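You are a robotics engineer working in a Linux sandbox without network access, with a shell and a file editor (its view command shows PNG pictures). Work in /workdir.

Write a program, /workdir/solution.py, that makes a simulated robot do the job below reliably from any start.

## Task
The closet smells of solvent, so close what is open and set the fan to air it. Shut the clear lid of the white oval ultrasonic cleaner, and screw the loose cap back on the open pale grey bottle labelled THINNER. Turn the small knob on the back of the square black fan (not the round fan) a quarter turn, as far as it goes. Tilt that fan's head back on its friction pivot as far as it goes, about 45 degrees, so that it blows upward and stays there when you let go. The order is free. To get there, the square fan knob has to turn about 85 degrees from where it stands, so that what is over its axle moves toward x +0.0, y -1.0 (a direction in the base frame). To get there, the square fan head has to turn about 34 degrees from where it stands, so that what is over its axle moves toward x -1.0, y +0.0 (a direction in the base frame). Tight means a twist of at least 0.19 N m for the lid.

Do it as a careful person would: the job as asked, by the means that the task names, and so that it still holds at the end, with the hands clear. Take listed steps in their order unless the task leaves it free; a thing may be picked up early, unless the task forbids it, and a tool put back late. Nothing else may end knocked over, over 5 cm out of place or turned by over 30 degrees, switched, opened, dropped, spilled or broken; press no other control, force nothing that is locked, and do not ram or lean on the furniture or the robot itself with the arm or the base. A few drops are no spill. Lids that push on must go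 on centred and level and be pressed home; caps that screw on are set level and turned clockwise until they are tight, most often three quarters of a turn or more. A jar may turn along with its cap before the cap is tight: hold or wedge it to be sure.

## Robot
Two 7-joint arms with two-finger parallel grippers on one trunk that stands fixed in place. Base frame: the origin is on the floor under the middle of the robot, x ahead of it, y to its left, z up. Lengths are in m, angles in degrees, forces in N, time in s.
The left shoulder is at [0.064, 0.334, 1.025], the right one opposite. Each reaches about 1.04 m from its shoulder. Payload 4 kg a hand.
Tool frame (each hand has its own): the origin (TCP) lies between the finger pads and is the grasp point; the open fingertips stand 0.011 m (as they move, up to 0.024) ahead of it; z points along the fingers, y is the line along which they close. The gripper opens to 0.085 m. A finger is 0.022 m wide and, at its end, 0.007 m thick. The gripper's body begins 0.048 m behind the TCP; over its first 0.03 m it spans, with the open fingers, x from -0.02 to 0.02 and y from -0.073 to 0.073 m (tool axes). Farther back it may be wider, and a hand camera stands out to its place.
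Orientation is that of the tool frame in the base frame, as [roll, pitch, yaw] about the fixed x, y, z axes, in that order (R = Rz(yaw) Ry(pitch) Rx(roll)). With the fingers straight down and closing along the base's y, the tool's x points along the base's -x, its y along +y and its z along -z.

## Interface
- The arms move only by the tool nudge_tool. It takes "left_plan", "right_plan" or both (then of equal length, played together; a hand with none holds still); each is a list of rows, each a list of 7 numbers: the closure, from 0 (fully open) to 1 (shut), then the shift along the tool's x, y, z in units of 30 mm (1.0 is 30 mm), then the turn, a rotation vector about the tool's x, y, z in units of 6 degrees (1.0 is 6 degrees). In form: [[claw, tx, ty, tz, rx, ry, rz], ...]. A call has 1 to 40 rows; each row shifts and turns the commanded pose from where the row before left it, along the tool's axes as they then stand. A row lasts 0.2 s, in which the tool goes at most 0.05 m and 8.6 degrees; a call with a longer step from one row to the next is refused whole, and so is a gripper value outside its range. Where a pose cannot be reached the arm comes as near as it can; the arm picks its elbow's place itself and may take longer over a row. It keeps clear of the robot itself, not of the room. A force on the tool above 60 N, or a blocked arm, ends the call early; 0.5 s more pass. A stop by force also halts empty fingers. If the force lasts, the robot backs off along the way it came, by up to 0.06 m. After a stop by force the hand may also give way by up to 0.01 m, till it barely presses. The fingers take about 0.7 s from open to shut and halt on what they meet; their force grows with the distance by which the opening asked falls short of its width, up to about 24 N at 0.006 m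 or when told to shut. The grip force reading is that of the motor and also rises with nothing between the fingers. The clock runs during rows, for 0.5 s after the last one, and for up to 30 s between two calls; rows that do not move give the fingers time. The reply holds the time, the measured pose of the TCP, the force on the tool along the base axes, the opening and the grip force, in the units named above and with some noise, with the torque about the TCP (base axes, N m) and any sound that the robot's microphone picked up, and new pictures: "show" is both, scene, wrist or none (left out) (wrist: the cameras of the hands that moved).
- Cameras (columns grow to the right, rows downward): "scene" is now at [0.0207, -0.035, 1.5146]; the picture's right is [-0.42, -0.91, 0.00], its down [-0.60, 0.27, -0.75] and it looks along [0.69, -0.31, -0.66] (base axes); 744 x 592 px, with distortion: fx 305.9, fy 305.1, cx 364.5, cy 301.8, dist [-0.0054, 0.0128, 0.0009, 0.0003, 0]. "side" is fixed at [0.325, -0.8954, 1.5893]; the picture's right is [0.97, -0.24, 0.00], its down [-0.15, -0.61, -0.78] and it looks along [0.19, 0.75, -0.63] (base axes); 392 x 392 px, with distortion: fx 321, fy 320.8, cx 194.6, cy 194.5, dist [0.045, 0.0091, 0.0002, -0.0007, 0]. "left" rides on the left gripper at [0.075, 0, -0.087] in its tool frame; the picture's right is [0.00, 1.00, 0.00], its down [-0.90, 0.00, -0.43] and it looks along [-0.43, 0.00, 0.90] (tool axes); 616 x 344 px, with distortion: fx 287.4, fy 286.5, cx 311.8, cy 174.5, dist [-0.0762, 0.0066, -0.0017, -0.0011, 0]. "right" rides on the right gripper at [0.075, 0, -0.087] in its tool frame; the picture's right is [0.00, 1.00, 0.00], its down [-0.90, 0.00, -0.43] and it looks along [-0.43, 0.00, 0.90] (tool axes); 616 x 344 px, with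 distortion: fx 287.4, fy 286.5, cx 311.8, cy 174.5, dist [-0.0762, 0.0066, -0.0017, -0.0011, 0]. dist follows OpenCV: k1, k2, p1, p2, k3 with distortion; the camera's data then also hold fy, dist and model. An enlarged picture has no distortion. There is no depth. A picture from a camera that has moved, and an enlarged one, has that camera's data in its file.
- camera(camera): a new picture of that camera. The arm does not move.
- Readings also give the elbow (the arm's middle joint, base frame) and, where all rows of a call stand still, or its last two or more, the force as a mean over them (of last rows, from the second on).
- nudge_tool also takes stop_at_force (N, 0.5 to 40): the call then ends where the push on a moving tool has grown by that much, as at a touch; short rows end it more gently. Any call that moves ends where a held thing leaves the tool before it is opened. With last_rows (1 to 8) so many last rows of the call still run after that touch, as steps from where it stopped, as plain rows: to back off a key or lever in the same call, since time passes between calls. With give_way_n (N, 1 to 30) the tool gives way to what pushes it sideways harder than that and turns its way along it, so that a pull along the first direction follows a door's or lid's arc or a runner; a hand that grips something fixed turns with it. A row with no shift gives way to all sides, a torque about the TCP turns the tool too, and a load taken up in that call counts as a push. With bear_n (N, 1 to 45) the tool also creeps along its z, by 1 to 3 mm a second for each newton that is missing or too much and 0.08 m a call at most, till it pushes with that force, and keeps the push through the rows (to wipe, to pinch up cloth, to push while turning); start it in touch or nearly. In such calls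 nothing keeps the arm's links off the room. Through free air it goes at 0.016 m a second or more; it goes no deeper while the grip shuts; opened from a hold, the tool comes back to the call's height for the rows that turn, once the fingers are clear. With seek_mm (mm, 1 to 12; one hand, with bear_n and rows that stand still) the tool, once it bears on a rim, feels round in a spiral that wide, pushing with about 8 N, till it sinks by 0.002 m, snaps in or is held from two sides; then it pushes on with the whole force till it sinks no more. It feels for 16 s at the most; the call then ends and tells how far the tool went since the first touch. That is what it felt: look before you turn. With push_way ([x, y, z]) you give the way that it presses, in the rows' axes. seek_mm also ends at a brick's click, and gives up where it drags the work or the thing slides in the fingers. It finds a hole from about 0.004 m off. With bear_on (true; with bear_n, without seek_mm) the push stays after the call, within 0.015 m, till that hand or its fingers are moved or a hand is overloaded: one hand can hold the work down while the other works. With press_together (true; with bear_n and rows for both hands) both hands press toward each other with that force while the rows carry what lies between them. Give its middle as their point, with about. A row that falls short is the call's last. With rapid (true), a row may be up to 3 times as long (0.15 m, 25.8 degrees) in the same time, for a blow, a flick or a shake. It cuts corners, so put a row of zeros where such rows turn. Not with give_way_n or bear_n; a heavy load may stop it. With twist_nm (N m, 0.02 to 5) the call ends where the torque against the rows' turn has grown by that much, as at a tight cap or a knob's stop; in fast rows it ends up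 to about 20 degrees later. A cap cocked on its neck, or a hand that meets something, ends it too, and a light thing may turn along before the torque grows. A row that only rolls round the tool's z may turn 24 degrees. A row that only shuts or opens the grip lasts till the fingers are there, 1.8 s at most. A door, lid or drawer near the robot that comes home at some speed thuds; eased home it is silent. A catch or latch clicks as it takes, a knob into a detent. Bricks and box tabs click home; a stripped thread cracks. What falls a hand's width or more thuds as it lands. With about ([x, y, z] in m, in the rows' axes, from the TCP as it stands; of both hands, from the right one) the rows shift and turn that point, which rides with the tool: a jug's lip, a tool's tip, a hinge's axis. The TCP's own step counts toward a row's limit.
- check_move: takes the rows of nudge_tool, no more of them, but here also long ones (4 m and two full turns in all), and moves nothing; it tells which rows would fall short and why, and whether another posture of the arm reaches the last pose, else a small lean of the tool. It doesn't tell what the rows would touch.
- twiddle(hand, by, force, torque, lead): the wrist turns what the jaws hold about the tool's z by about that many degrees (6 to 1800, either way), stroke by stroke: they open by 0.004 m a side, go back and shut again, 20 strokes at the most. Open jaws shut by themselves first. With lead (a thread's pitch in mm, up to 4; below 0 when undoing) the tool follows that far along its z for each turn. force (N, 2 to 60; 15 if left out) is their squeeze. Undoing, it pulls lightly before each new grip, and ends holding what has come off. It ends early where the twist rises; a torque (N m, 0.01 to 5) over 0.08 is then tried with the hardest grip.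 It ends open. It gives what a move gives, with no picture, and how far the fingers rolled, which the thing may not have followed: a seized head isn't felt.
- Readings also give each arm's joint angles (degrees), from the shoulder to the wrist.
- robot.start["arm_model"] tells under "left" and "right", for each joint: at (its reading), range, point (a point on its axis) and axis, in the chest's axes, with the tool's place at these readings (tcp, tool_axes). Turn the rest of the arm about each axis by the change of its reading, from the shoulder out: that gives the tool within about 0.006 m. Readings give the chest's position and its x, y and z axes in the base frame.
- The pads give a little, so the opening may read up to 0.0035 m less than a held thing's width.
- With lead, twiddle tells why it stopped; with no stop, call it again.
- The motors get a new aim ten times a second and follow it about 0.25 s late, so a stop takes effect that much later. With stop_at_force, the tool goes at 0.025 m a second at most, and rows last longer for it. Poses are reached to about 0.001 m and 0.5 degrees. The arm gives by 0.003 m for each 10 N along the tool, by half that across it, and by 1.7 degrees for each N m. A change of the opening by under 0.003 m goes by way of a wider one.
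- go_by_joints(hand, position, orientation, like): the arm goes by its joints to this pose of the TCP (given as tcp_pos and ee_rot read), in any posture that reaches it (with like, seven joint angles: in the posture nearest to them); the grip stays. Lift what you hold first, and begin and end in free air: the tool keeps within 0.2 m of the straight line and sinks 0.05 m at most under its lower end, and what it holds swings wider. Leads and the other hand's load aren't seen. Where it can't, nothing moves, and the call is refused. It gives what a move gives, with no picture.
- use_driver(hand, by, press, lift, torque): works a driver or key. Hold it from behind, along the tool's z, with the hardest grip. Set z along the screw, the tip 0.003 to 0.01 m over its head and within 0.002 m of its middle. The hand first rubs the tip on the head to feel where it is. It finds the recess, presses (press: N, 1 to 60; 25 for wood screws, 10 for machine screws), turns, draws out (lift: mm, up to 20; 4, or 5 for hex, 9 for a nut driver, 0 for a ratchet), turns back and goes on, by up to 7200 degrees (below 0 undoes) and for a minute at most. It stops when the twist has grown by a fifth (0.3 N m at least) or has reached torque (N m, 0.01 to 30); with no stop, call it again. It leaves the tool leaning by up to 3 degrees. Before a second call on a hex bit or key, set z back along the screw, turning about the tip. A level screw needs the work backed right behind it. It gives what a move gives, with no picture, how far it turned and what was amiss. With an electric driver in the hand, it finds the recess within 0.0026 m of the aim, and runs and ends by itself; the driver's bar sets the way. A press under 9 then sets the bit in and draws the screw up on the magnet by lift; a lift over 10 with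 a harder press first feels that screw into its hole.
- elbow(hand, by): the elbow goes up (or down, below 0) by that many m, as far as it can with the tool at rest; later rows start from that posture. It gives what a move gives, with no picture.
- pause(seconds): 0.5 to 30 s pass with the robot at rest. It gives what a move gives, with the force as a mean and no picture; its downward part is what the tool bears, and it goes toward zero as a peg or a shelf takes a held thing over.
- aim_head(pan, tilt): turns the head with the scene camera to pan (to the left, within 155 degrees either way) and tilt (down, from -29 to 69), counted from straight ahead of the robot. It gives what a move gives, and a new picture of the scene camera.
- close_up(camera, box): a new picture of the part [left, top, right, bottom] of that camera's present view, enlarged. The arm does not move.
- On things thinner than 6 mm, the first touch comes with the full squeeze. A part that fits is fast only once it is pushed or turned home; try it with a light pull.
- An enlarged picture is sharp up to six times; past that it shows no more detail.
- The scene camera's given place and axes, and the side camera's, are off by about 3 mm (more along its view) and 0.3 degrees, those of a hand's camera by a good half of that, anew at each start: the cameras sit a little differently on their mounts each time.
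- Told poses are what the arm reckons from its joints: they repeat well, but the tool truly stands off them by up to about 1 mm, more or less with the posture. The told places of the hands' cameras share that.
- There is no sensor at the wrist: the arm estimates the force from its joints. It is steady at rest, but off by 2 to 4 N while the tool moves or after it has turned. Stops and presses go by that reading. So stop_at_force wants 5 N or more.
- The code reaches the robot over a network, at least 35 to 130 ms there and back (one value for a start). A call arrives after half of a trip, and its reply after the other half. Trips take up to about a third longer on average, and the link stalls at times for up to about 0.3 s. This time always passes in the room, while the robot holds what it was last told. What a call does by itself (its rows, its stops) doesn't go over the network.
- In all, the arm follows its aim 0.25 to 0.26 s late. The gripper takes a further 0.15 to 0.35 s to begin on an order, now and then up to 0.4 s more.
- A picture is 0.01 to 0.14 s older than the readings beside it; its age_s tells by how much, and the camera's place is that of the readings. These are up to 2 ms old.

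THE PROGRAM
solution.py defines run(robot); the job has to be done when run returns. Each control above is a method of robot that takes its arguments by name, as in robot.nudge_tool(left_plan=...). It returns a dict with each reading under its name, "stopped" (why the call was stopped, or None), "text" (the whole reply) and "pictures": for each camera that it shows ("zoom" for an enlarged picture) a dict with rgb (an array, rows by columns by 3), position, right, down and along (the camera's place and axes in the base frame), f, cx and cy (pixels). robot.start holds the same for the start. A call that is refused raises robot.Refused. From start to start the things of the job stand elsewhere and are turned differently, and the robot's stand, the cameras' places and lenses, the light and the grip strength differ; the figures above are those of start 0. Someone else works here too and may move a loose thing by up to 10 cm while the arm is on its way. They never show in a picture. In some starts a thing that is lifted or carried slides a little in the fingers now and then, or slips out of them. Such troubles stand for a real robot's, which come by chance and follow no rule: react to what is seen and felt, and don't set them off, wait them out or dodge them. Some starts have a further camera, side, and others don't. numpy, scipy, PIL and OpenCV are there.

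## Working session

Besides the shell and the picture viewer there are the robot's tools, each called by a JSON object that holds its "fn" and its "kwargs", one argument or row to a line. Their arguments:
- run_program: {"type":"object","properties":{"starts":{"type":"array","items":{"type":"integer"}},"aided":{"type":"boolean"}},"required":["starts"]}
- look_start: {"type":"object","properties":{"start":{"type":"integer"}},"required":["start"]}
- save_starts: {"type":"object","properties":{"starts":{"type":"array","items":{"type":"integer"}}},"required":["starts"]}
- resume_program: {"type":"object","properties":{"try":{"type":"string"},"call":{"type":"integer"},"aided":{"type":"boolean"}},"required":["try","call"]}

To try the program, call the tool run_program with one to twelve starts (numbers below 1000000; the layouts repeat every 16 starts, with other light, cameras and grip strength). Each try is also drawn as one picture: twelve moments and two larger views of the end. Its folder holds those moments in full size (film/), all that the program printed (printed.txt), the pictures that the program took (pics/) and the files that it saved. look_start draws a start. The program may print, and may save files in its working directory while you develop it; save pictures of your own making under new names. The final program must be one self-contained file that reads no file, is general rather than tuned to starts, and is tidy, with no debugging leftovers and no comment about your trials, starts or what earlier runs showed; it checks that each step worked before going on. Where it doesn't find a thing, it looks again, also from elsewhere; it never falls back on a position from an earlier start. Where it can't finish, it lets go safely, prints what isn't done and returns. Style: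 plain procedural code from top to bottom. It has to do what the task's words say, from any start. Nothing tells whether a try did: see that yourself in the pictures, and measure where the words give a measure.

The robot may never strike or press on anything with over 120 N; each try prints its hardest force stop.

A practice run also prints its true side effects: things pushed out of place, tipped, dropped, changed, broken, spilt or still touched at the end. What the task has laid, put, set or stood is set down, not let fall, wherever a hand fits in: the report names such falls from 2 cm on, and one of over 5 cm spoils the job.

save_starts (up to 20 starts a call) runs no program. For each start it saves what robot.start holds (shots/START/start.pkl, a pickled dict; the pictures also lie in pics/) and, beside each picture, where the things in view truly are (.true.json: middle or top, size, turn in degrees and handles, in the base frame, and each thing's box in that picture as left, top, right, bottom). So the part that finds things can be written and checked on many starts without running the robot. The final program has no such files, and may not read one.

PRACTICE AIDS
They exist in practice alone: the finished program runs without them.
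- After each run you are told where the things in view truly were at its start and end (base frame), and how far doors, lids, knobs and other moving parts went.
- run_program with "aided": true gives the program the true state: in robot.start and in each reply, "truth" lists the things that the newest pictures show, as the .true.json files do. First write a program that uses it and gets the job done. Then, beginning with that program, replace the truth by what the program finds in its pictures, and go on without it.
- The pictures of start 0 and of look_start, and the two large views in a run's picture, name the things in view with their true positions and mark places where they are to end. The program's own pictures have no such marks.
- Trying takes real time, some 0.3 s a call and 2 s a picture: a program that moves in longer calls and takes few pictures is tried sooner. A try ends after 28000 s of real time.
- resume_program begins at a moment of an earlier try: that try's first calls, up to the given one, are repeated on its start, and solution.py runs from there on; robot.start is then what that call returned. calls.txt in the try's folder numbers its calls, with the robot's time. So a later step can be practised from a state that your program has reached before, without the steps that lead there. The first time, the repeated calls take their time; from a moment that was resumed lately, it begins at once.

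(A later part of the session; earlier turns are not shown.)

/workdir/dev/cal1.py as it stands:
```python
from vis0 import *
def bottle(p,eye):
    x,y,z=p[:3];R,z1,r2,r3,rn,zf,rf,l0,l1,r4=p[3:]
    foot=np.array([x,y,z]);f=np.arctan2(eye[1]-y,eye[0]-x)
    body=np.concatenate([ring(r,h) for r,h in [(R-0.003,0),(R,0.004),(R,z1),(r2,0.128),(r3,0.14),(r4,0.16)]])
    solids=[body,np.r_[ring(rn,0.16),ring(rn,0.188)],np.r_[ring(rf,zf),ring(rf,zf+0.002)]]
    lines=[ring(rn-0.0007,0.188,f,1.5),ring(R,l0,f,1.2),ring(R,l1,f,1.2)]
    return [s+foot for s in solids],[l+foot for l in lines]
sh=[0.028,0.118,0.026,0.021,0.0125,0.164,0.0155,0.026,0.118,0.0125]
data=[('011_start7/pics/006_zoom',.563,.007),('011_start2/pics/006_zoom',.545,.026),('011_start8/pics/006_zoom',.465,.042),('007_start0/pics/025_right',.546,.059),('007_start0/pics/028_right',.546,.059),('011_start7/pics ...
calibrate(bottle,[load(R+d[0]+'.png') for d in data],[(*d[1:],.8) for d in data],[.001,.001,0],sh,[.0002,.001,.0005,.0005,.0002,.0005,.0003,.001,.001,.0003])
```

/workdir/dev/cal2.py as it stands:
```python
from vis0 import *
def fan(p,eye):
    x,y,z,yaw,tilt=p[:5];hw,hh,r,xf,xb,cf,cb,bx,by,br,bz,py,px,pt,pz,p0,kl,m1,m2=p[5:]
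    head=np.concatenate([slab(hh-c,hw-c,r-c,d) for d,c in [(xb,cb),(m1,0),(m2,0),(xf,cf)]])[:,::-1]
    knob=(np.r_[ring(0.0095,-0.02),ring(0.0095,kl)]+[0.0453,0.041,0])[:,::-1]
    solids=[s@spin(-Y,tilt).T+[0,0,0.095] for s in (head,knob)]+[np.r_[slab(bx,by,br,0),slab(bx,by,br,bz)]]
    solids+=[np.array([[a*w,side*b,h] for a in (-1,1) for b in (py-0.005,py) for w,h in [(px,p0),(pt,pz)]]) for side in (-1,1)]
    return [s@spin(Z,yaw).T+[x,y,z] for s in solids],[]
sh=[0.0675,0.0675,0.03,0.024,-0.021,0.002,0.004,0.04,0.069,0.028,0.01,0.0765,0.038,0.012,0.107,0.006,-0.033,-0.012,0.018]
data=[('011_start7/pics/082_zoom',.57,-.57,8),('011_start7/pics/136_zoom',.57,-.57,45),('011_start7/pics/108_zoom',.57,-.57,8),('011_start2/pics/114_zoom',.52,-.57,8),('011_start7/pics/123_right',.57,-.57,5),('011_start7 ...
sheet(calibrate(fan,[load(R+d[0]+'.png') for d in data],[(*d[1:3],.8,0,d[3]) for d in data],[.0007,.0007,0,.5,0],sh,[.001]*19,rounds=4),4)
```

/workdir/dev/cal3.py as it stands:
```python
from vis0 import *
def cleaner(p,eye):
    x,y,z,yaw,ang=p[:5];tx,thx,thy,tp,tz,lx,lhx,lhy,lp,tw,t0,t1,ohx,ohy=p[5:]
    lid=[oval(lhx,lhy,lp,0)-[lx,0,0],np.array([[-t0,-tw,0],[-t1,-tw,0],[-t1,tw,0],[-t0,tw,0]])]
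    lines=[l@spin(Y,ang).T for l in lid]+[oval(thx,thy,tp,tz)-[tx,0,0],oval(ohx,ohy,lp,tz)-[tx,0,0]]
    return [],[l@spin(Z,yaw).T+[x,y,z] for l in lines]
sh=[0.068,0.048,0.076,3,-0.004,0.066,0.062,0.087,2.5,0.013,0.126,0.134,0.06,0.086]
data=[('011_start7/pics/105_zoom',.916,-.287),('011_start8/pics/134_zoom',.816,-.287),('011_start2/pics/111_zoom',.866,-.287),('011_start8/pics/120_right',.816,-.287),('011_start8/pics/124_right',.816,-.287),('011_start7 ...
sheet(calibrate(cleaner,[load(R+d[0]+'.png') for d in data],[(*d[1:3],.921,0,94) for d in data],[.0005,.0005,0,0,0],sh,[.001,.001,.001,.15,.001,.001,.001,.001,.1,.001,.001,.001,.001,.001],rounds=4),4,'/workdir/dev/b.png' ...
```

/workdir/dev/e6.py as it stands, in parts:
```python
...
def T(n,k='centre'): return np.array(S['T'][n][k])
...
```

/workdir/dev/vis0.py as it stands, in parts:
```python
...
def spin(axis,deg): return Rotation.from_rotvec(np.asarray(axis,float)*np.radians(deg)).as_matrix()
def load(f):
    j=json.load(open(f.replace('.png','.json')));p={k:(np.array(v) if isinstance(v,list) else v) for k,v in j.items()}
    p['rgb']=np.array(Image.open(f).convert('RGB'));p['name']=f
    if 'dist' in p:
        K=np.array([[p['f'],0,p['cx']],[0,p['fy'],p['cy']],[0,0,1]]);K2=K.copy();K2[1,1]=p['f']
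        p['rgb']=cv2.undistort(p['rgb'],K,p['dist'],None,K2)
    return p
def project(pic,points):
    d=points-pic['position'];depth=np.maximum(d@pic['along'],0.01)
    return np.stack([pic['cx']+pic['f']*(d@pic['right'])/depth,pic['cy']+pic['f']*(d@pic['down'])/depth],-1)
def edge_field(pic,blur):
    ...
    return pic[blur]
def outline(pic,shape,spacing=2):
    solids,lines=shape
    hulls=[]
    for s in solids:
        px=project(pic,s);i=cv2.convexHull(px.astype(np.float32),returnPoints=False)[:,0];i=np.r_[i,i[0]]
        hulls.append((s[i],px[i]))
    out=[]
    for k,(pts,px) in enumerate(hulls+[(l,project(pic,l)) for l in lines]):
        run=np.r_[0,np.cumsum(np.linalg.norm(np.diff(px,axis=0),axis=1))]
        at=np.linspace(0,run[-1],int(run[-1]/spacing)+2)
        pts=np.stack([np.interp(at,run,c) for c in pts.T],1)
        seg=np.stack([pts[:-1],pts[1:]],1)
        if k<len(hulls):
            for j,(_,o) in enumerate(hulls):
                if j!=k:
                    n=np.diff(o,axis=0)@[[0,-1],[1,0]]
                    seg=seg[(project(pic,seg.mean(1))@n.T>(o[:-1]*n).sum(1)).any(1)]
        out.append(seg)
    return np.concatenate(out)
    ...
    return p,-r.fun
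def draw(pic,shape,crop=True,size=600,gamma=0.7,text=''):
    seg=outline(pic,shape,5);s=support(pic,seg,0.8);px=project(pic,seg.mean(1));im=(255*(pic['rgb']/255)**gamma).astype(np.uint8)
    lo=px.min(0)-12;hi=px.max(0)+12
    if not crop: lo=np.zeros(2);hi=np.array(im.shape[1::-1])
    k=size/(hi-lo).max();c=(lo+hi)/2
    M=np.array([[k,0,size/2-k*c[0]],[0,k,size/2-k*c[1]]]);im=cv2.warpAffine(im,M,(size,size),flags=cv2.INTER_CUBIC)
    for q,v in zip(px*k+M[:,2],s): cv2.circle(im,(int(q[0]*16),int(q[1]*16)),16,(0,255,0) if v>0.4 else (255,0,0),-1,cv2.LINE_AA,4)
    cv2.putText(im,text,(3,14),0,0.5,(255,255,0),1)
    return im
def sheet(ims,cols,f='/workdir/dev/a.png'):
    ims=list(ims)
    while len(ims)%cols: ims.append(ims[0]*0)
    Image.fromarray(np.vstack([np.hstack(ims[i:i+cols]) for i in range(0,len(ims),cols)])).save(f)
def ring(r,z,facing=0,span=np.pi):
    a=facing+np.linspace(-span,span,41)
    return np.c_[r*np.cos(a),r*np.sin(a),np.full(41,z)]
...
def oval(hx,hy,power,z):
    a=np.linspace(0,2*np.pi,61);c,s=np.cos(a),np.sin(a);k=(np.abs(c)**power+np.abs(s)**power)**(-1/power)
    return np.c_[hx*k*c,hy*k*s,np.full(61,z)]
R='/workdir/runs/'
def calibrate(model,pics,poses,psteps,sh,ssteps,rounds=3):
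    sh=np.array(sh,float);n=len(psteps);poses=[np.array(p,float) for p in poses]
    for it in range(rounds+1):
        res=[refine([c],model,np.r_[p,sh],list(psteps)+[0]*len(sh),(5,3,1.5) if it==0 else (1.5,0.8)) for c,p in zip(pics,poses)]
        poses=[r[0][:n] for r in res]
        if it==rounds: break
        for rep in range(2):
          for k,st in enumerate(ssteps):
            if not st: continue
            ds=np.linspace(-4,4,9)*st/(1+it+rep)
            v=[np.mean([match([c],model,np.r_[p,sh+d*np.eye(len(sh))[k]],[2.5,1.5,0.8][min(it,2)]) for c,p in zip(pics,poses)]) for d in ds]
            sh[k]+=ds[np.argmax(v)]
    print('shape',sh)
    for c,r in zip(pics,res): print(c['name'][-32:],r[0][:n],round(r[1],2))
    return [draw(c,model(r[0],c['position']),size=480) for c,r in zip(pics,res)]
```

View /workdir/dev/c.png

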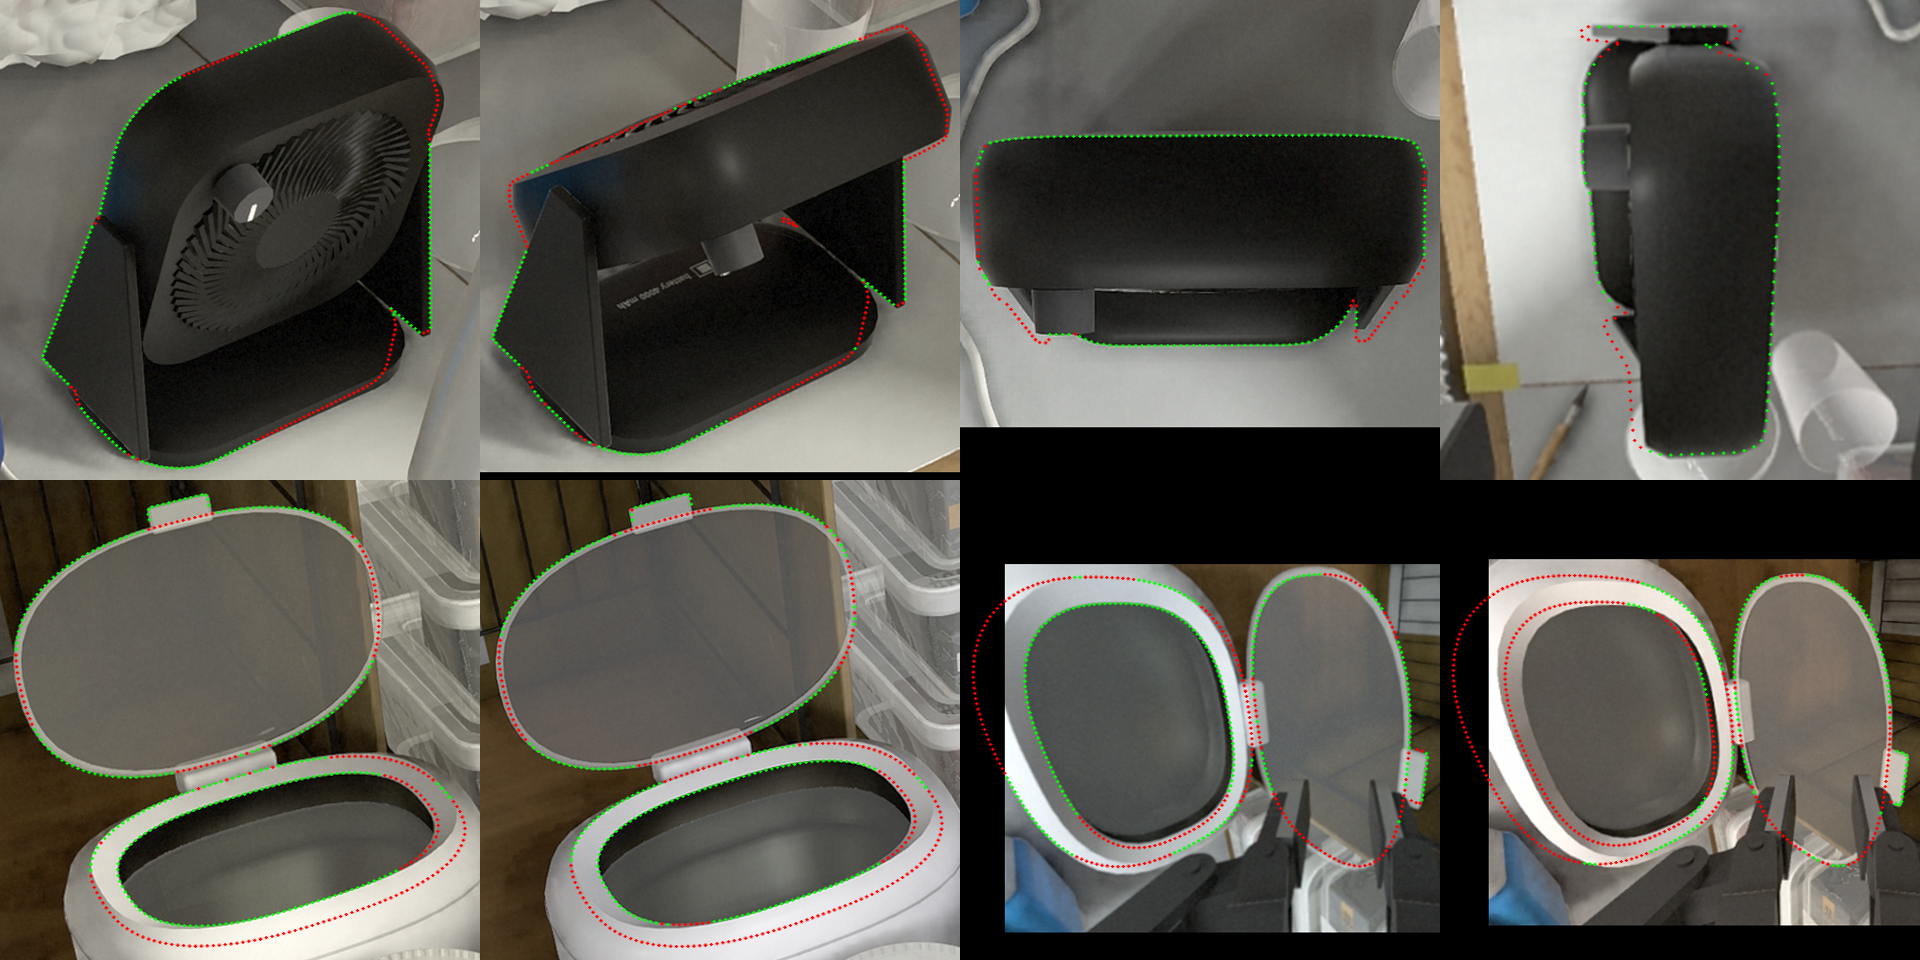

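```bash
cd /workdir/dev; python3 - <<'E'
s=open('vis0.py').read()
a=s.index("def outline");b=s.index("def draw")
s=s[:a]+'''def trace(pic,shape,spacing=2):
    solids,lines=shape
    px=project(pic,np.concatenate(solids+lines))
    paths=np.split(np.arange(len(px)),np.cumsum([len(s) for s in solids+lines])[:-1])
    for k in range(len(solids)):
        hull=paths[k][cv2.convexHull(px[paths[k]].astype(np.float32),returnPoints=False)[:,0]]
        paths[k]=np.r_[hull,hull[0]]
    out=[]
    for k,path in enumerate(paths):
        run=np.r_[0,np.cumsum(np.linalg.norm(np.diff(px[path],axis=0),axis=1))]
        at=np.interp(np.arange(0,run[-1],max(spacing,run[-1]/600)),run,np.arange(len(path)))
        a,b,share=path[at.astype(int)],path[at.astype(int)+1],at[:,None]%1
        keep=np.ones(len(at),bool)
        for j in range(len(solids)):
            if j!=k and k<len(solids):
                o=px[paths[j]];n=np.diff(o,axis=0)@[[0,-1],[1,0]]
                keep&=((px[a]+share*(px[b]-px[a]))@n.T>(o[:-1]*n).sum(1)).any(1)
        out.append((a[keep],b[keep],share[keep]))
    return [np.concatenate(c) for c in zip(*out)]
def dashes(shape,marks):
    v=np.concatenate(shape[0]+shape[1]);a,b,share=marks
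    return np.stack([v[a]+(share+e)*(v[b]-v[a]) for e in (-0.01,0.01)],1)
def outline(pic,shape,spacing=2): return dashes(shape,trace(pic,shape,spacing))
def in_picture(pic,seg):
    px=project(pic,seg)@[1,1j];d=px[...,1]-px[...,0]
    return px.mean(-1),1j*d/(np.abs(d)+1e-12)
def edge_at(pic,mid,normal,blur):
    return (map_coordinates(edge_field(pic,blur),[mid.imag,mid.real],order=1)*np.conj(normal)**2).real
def support(pic,seg,blur): return edge_at(pic,*in_picture(pic,seg),blur)
def refine(pics,model,p,spread,reaches=(10,7,5,3,2,2)):
    p0=np.array(p,float);steps=np.diag(spread)[np.nonzero(spread)];d=np.zeros(len(steps))
    for reach in reaches:
        rows,gaps,weights=[],[],[]
        for pic in pics:
            p=p0+d@steps;shape=model(p,pic);marks=trace(pic,shape)
            mid,normal=in_picture(pic,dashes(shape,marks))
            scan=np.arange(-2*reach,2*reach+0.1,0.5)[:,None]
            v=np.maximum(edge_at(pic,mid+scan*normal,normal,0.8),0)*np.exp(-0.5*(scan/reach)**2)
            near=v*(np.abs(scan-scan[v.argmax(0),0])<2)
            gaps.append((near*scan).sum(0)/(near.sum(0)+1e-9));weights.append(v.max(0)**2)
            rows.append(np.array([((in_picture(pic,dashes(model(p+0.01*s,pic),marks))[0]-mid)*np.conj(normal)).real*100 for s in steps]).T)
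        A,b,w0=map(np.concatenate,(rows,gaps,weights));step=np.zeros(len(d))
        for _ in range(6):
            w=0.1*w0/(1+((A@step-b)/(0.3*reach))**2)
            step=np.linalg.solve(A.T@(A*w[:,None])+np.eye(len(d)),A.T@(w*b)-d)
        d+=step
    p=p0+d@steps
    return p,np.mean([(support(c,outline(c,model(p,c)),1.2)>0.2).mean() for c in pics])
'''+s[b:s.index("def calibrate")]+'''def calibrate(model,pics,poses,sh,ssteps):
    n=len(poses[0]);m=len(sh)
    for i,c in enumerate(pics): c['i']=i
    sp=[]
    for c in pics: sp+=[0.0003 if c['rgb'].shape[0]>500 else 0.00003]*3+[0.03]*(n-3)
    f=lambda p,c:model(np.r_[p[m+n*c['i']:m+n*c['i']+n],p[:m]],c['position'])
    p,s=refine(pics,f,np.r_[sh,np.ravel(poses)],np.r_[ssteps,sp],(14,12,10,10,7,7,5,5,3,3,2,2))
    print('shape',[float(v) for v in p[:m].round(4)],s)
    for i,c in enumerate(pics): print(c['name'][-32:],p[m+n*i:m+n*i+n]-poses[i])
    return [draw(c,f(p,c),size=480) for c in pics]
'''
s=s.replace("support(pic,seg,0.8);px","support(pic,seg,1.2);px").replace("v>0.4","v>0.2")
open('vis0.py','w').write(s)
E
sed -i 's/\[.001,.001,0\],sh/sh/' cal1.py
sed -i 's/\[.0007,.0007,0,.5,0\],sh,\[.001\]\*19,rounds=4/sh,[.001]*21/; s/m1,m2=p/m1,m2,ob,op=p/; s/0.018\]$/0.018,0.003,0.002]/; s/slab(bx,by,br,bz)\]\]/slab(bx,by,br,bz)]+ob*X]/; s/\[a\*w,side\*b,h\]/[a*w+o,side*b,h]/; s/for w,h in \[(px,p0),(pt,pz)\]/for w,h,o in [(px,p0,op),(pt,pz,0)]/; s/,.8,0,d\[3\])/,.8,0 if d[3]==8 else 2,d[3])/' cal2.py
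sed -i 's/\[.0005,.0005,0,0,0\],sh/sh/; s/.001\],rounds=4/.001,.001]/; s/ohx,ohy=p/ohx,ohy,lz=p/; s/0.06,0.086\]/0.06,0.086,-0.002]/; s/lines=\[l@spin(Y,ang)/lines=[(l+lz*Z)@spin(Y,ang)/' cal3.py
export OMP_NUM_THREADS=1; (python3 cal1.py > o1 & python3 cal2.py > o2 & python3 cal3.py > o3 ; wait); cat o1 o2 o3; cat > cc.py <<'E'
from PIL import Image
a=Image.open('a.png');b=Image.open('b.png');c=Image.new('RGB',(1920,960))
for i,(im,k) in enumerate([(a,0),(a,1),(a,2),(a,4),(b,0),(b,1),(b,4),(b,7)]): c.paste(im.crop((k%4*480,k//4*480,k%4*480+480,k//4*480+480)),(i%4*480,i//4*480))
c.save('c.png')
E
python3 cc.py
```

```text
shape [0.0279, 0.118, 0.0259, 0.0209, 0.0125, 0.164, 0.0155, 0.0261, 0.1184, 0.0125] 0.3802238920933179
uns/011_start7/pics/006_zoom.png [ 0. -0.  0.]
uns/011_start2/pics/006_zoom.png [0.     0.0001 0.    ]
uns/011_start8/pics/006_zoom.png [-0. -0. -0.]
ns/007_start0/pics/025_right.png [-0.  0.  0.]
ns/007_start0/pics/028_right.png [-0.  0.  0.]
uns/011_start7/pics/018_left.png [-0.  0. -0.]
shape [0.0678, 0.068, 0.0301, 0.0218, -0.0216, 0.0022, 0.003, 0.0433, 0.0695, 0.0276, 0.01, 0.0766, 0.0383, 0.0122, 0.1068, 0.0059, -0.0333, -0.012, 0.018, -0.0003, 0.0015] 0.38645897734306855
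uns/011_start7/pics/082_zoom.png [-0.     -0.     -0.     -0.0001  0.0006]
uns/011_start7/pics/136_zoom.png [-0.0001 -0.     -0.0001 -0.002  -0.001 ]
uns/011_start7/pics/108_zoom.png [-0.     -0.     -0.      0.0004  0.    ]
uns/011_start2/pics/114_zoom.png [-0.     -0.      0.     -0.0002  0.0001]
ns/011_start7/pics/123_right.png [ 0.      0.     -0.      0.0005 -0.0001]
ns/011_start7/pics/134_right.png [-0.      0.     -0.      0.0001  0.0009]
uns/011_start8/pics/112_zoom.png [-0.0001 -0.0001  0.0001 -0.0002  0.    ]
uns/011_start2/pics/088_zoom.png [ 0.      0.0001 -0.      0.0003 -0.0001]
shape [0.0662, 0.0488, 0.0726, 2.7382, -0.0072, 0.0633, 0.0611, 0.0872, 2.6185, 0.0126, 0.126, 0.1364, 0.0578, 0.0864, -0.0057] 0.563327944720345
uns/011_start7/pics/105_zoom.png [0.     0.     0.     0.0003 0.0005]
uns/011_start8/pics/134_zoom.png [-0.0003  0.     -0.0004 -0.0005 -0.0023]
uns/011_start2/pics/111_zoom.png [ 0.      0.      0.     -0.0002  0.0012]
ns/011_start8/pics/120_right.png [ 0.      0.      0.     -0.003   0.0011]
ns/011_start8/pics/124_right.png [ 0.      0.     -0.     -0.0004 -0.0001]
ns/011_start7/pics/090_right.png [-0.     -0.      0.      0.0051 -0.0003]
ns/011_start7/pics/095_right.png [-0.     -0.      0.      0.0018 -0.0002]
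ns/011_start2/pics/100_right.png [-0.     -0.     -0.     -0.0004 -0.0004]
```

View /workdir/dev/c.png

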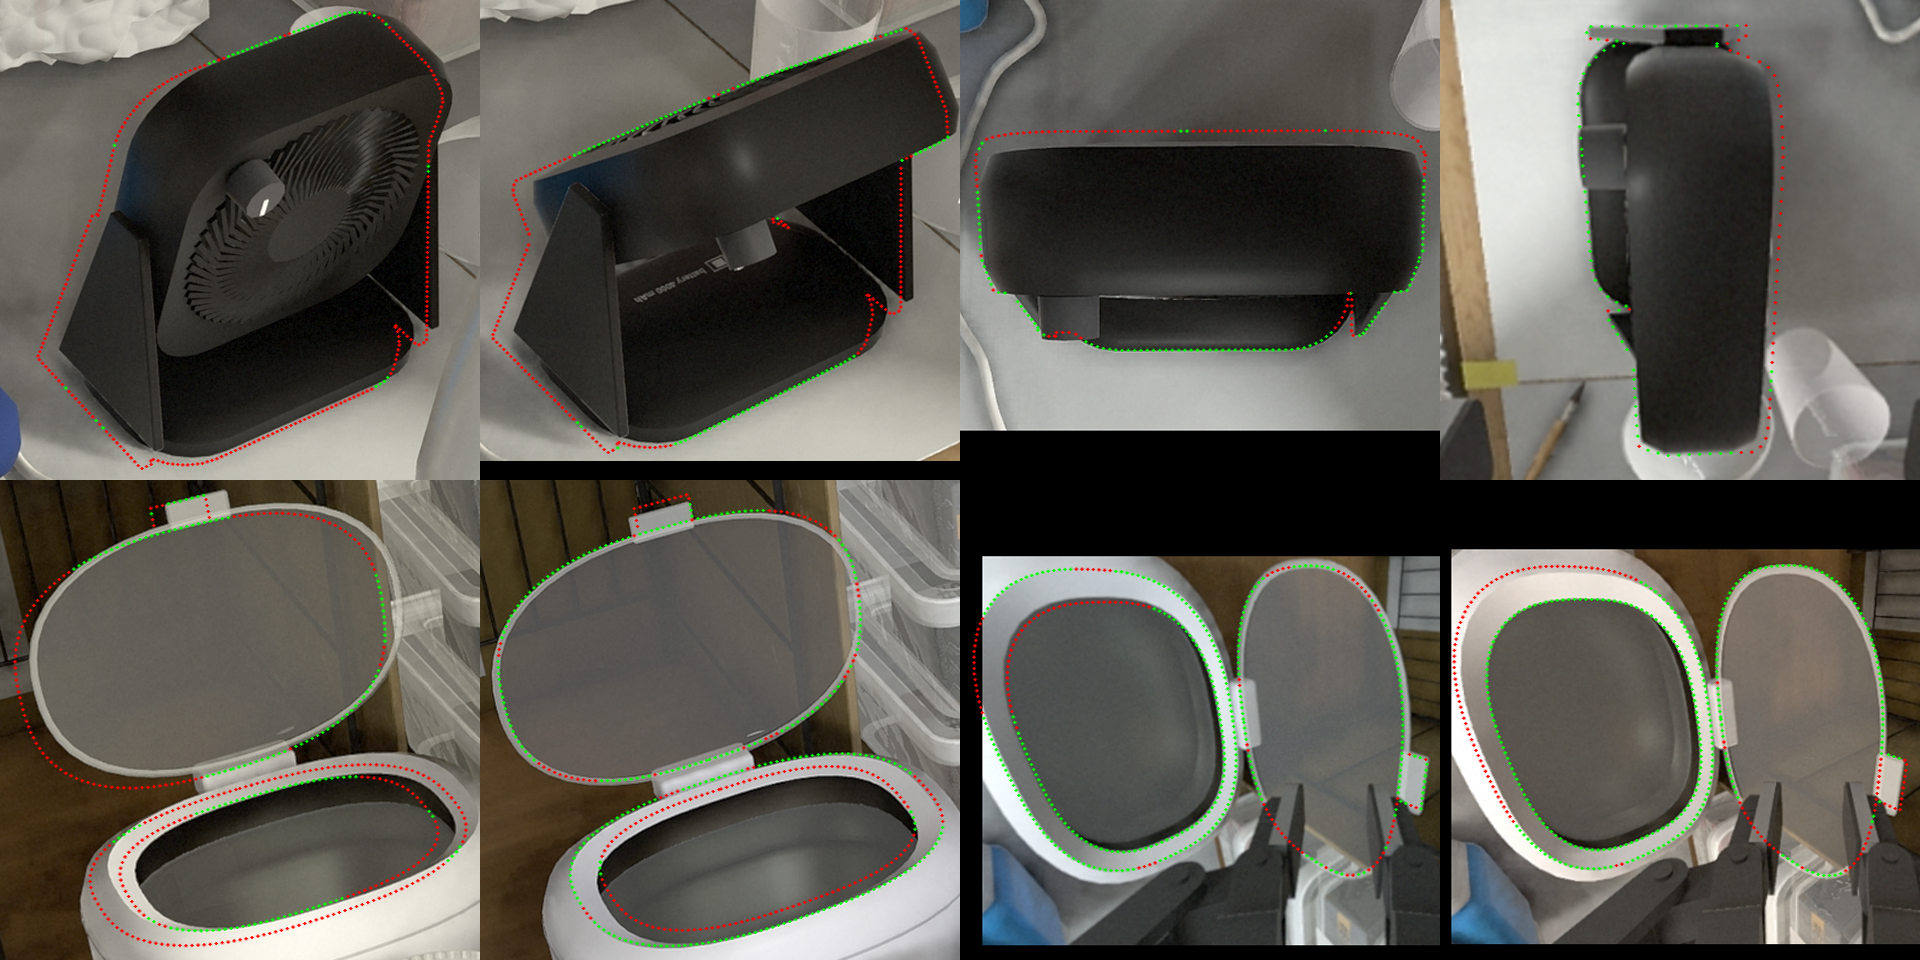

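```bash
cd /workdir/dev; sed -i "s/\[0.0003 if c\['rgb'\].shape\[0\]>500 else 0.00003\]\*3+\[0.03\]/[0.003 if c['rgb'].shape[0]>500 else 0.0004]*3+[0.3]/; s/w=0.1\*w0/w=w0/; s/(14,12,10,10,7,7,5,5,3,3,2,2)/(20,20,14,12,10,10,7,7,5,5,3,3,2,2)/" vis0.py;  sed -i 's/^sh=.*/sh=[0.0675,0.0675,0.03,0.02,-0.022,0.002,0.004,0.043,0.069,0.028,0.01,0.0765,0.036,0.012,0.107,0.01,-0.034,-0.012,0.014,0,0]/; s/\[.001\]\*21/[.002]*21/' cal2.py
export OMP_NUM_THREADS=1; (python3 cal1.py > o1 & python3 cal2.py > o2 & python3 cal3.py > o3 ; wait); cat o1 o2 o3; python3 cc.py
```

```text
shape [0.0286, 0.118, 0.0265, 0.021, 0.0125, 0.1643, 0.0156, 0.0258, 0.1177, 0.0132] 0.7631597133571941
uns/011_start7/pics/006_zoom.png [ 0.0051 -0.004  -0.0001]
uns/011_start2/pics/006_zoom.png [0.0005 0.0018 0.0018]
uns/011_start8/pics/006_zoom.png [-0.0039 -0.0011  0.    ]
ns/007_start0/pics/025_right.png [-0.0016  0.0006  0.0017]
ns/007_start0/pics/028_right.png [-0.0014  0.0007  0.0016]
uns/011_start7/pics/018_left.png [-0.0002  0.0011  0.0001]
shape [0.069, 0.0681, 0.0362, 0.0201, -0.0202, 0.0034, 0.0037, 0.0421, 0.073, 0.0301, 0.0071, 0.0763, 0.0349, 0.0095, 0.1053, 0.0107, -0.0338, -0.0123, 0.0118, -0.0009, -0.0007] 0.9082059597209837
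uns/011_start7/pics/082_zoom.png [-0.0019 -0.0051  0.0037 -0.0759  0.0966]
uns/011_start7/pics/136_zoom.png [-0.0048 -0.002   0.0058 -0.0739  1.0421]
uns/011_start7/pics/108_zoom.png [-0.0009 -0.0004 -0.0002  0.1754  0.9472]
uns/011_start2/pics/114_zoom.png [-0.0018 -0.0008 -0.0016 -0.1289  0.7582]
ns/011_start7/pics/123_right.png [-0.0001 -0.0004  0.0002 -0.0641  0.365 ]
ns/011_start7/pics/134_right.png [-0.0018  0.0001  0.0001 -0.2809  0.1811]
uns/011_start8/pics/112_zoom.png [-0.0065  0.0032  0.0054  0.2876 -0.0601]
uns/011_start2/pics/088_zoom.png [-0.0016  0.0033  0.0047  0.2613 -0.1282]
shape [0.066, 0.0484, 0.0729, 2.6805, -0.0057, 0.0659, 0.0618, 0.0848, 2.6905, 0.0142, 0.126, 0.1371, 0.0568, 0.0843, -0.0078] 0.6502977476595417
uns/011_start7/pics/105_zoom.png [ 0.0044 -0.0083 -0.0004 -0.1606 -0.9967]
uns/011_start8/pics/134_zoom.png [-0.0012  0.0024 -0.0024  0.1582 -0.3057]
uns/011_start2/pics/111_zoom.png [ 0.0047  0.0015 -0.0011 -0.1188 -0.6783]
ns/011_start8/pics/120_right.png [-0.0002  0.0012  0.0005 -0.2941  0.5209]
ns/011_start8/pics/124_right.png [-0.0006  0.001   0.0004 -0.7842  0.3601]
ns/011_start7/pics/090_right.png [ 0.0001 -0.0004  0.0004  0.1791  0.2348]
ns/011_start7/pics/095_right.png [-0.0002 -0.0009  0.0003 -0.4218  0.0828]
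ns/011_start2/pics/100_right.png [ 0.0003 -0.001  -0.0013 -0.688  -0.0416]
```

View /workdir/dev/c.png

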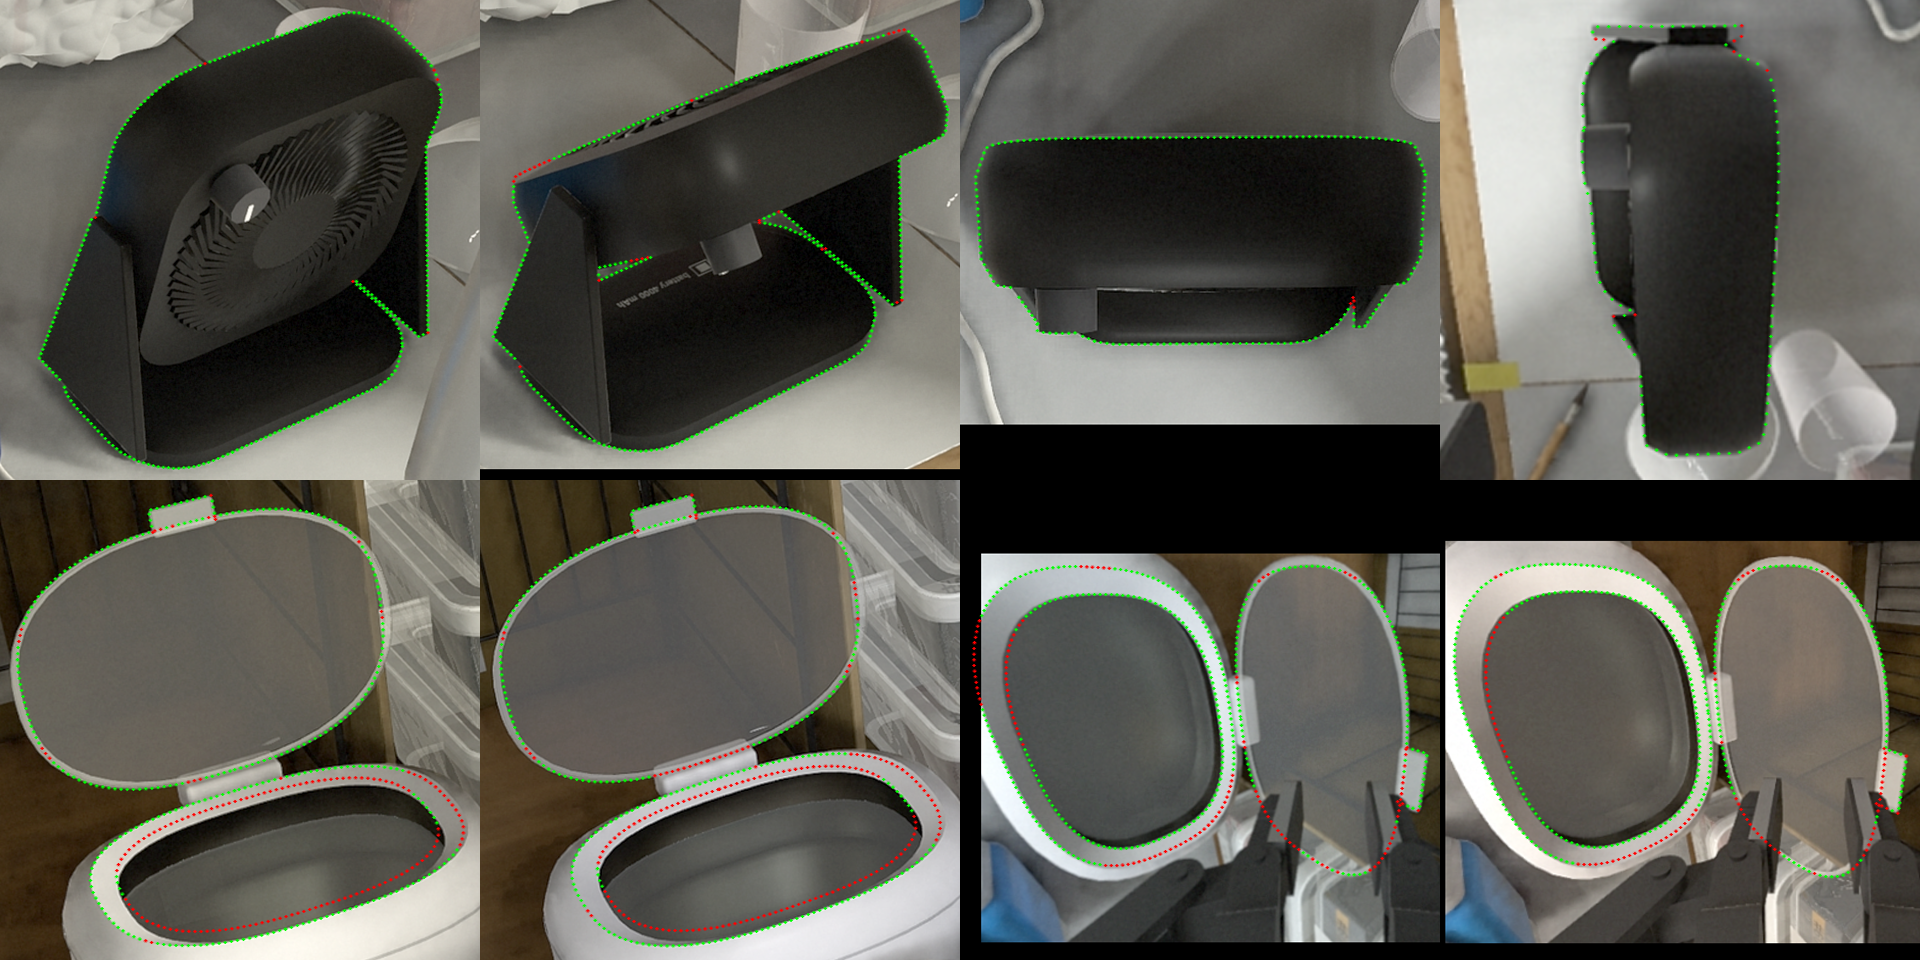

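```bash
cd /workdir/dev; cat > cal3.py <<'E'
from vis0 import *
def cleaner(p,eye):
    x,y,z,yaw,ang=p[:5];tx,thx,thy,tp,tz,lx,lhx,lhy,lp,tw,t1,lz,rim=p[5:]
    lid=[oval(lhx,lhy,lp,lz)-[lx,0,0],oval(lhx-rim,lhy-rim,lp,lz)-[lx,0,0],np.array([[-0.126,-tw,lz],[-t1,-tw,lz],[-t1,tw,lz],[-0.126,tw,lz]])]
    lines=[l@spin(Y,ang).T for l in lid]+[oval(thx,thy,tp,tz)-[tx,0,0]]
    return [],[l@spin(Z,yaw).T+[x,y,z] for l in lines]
sh=[0.066,0.048,0.074,2.7,-0.012,0.066,0.062,0.087,2.6,0.014,0.137,-0.006,0.003]
data=[('011_start7/pics/105_zoom',.916,-.287),('011_start8/pics/134_zoom',.816,-.287),('011_start2/pics/111_zoom',.866,-.287),('011_start8/pics/120_right',.816,-.287),('011_start8/pics/124_right',.816,-.287),('011_start7/pics/090_right',.916,-.287),('011_start7/pics/095_right',.916,-.287),('011_start2/pics/100_right',.866,-.287)]
ims=calibrate(cleaner,[load(R+d[0]+'.png') for d in data],[(*d[1:3],.921,0,94) for d in data],sh,[.001,.001,.001,.15,.001,.001,.001,.001,.1,.001,.001,.001,.0002])
def cap(p,eye):
    r,h,b,r2=p[5:];c=p[:3];Rm=spin([p[3],p[4],0],1);e=Rm.T@(eye-c);f=np.arctan2(e[1],e[0])
    solids=[np.r_[ring(r,-0.011),ring(r2,h-b),ring(r2-0.3*b,h-0.3*b),ring(r2-b,h)]]
    return [s@Rm.T+c for s in solids],[ring(r2-0.3*b,h-0.3*b,f,1.2)@Rm.T+c]
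data=[('011_start7/pics/012_zoom',.5,.06,.811),('011_start2/pics/011_zoom',.45,.06,.811),('011_start8/pics/011_zoom',.4,.06,.811),('011_start7/pics/019_zoom',0.562, 0.006, 1.035),('011_start2/pics/018_zoom',0.545, 0.027, 1.035),('011_start8/pics/018_zoom',0.466, 0.041, 1.035),('011_start7/pics/034_zoom',0.564, 0.007, 0.984),('011_start2/pics/034_zoom',0.544, 0.025, 0.984),('011_start8/pics/034_zoom',0.465, 0.042, 0.983),('011_start7/pics/022_zoom',0.564, 0.008, 1.007),('011_start2/pics/022_zoom',0.546, 0.026, 1.007)]
im2=calibrate(cap,[load(R+d[0]+'.png') for d in data],[(*d[1:],0,0) for d in data],[0.0155,0.011,0.002,0.0155],[.001]*4)
sheet([ims[0],ims[4]]+[im2[i] for i in (0,1,3,4,6,9)],4)
E
python3 cal3.py
```

```text
shape [0.0661, 0.0495, 0.074, 2.6877, -0.0093, 0.0666, 0.0616, 0.0888, 2.4162, 0.0141, 0.1368, -0.0084, 0.0001] 0.8198403993368493
uns/011_start7/pics/105_zoom.png [ 0.0016 -0.0081 -0.0002  0.1939  0.3177]
uns/011_start8/pics/134_zoom.png [-0.0061  0.0034 -0.0004  0.5069  0.6109]
uns/011_start2/pics/111_zoom.png [ 0.0009  0.0021 -0.      0.2853  0.4794]
ns/011_start8/pics/120_right.png [-0.0004  0.001   0.001   0.1814  0.8012]
ns/011_start8/pics/124_right.png [-0.0003  0.0009  0.0005  0.0513  0.7951]
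ns/011_start7/pics/090_right.png [-0.     -0.001   0.0004  0.4325  0.6957]
ns/011_start7/pics/095_right.png [ 0.     -0.001   0.0002  0.3851  0.5868]
ns/011_start2/pics/100_right.png [ 0.0005 -0.0013 -0.0016 -0.0206  0.6344]
shape [0.0157, 0.0119, 0.0038, 0.0159] 0.8139780507325014
uns/011_start7/pics/012_zoom.png [ 0.0005  0.0009 -0.0007 -0.063   0.2248]
uns/011_start2/pics/011_zoom.png [ 0.002   0.0018  0.0003 -0.3571 -0.0425]
uns/011_start8/pics/011_zoom.png [-0.0002  0.0013  0.002   0.0641 -0.1512]
uns/011_start7/pics/019_zoom.png [-0.0001  0.0018  0.0002  0.1861 -0.1796]
uns/011_start2/pics/018_zoom.png [ 0.0019  0.0016  0.     -0.1681  0.3964]
uns/011_start8/pics/018_zoom.png [-0.0004  0.0013  0.0014 -0.0377  0.5507]
uns/011_start7/pics/034_zoom.png [-0.0004  0.0016 -0.0006 -0.2183  0.1762]
uns/011_start2/pics/034_zoom.png [ 0.0011  0.0019 -0.0006 -0.1101  0.0037]
uns/011_start8/pics/034_zoom.png [-0.0009  0.0011  0.0022  0.0353 -0.1745]
uns/011_start7/pics/022_zoom.png [-0.0005  0.001  -0.0006  0.1095  0.2171]
uns/011_start2/pics/022_zoom.png [ 0.0016  0.0017 -0.0001 -0.0525  0.0175]
```

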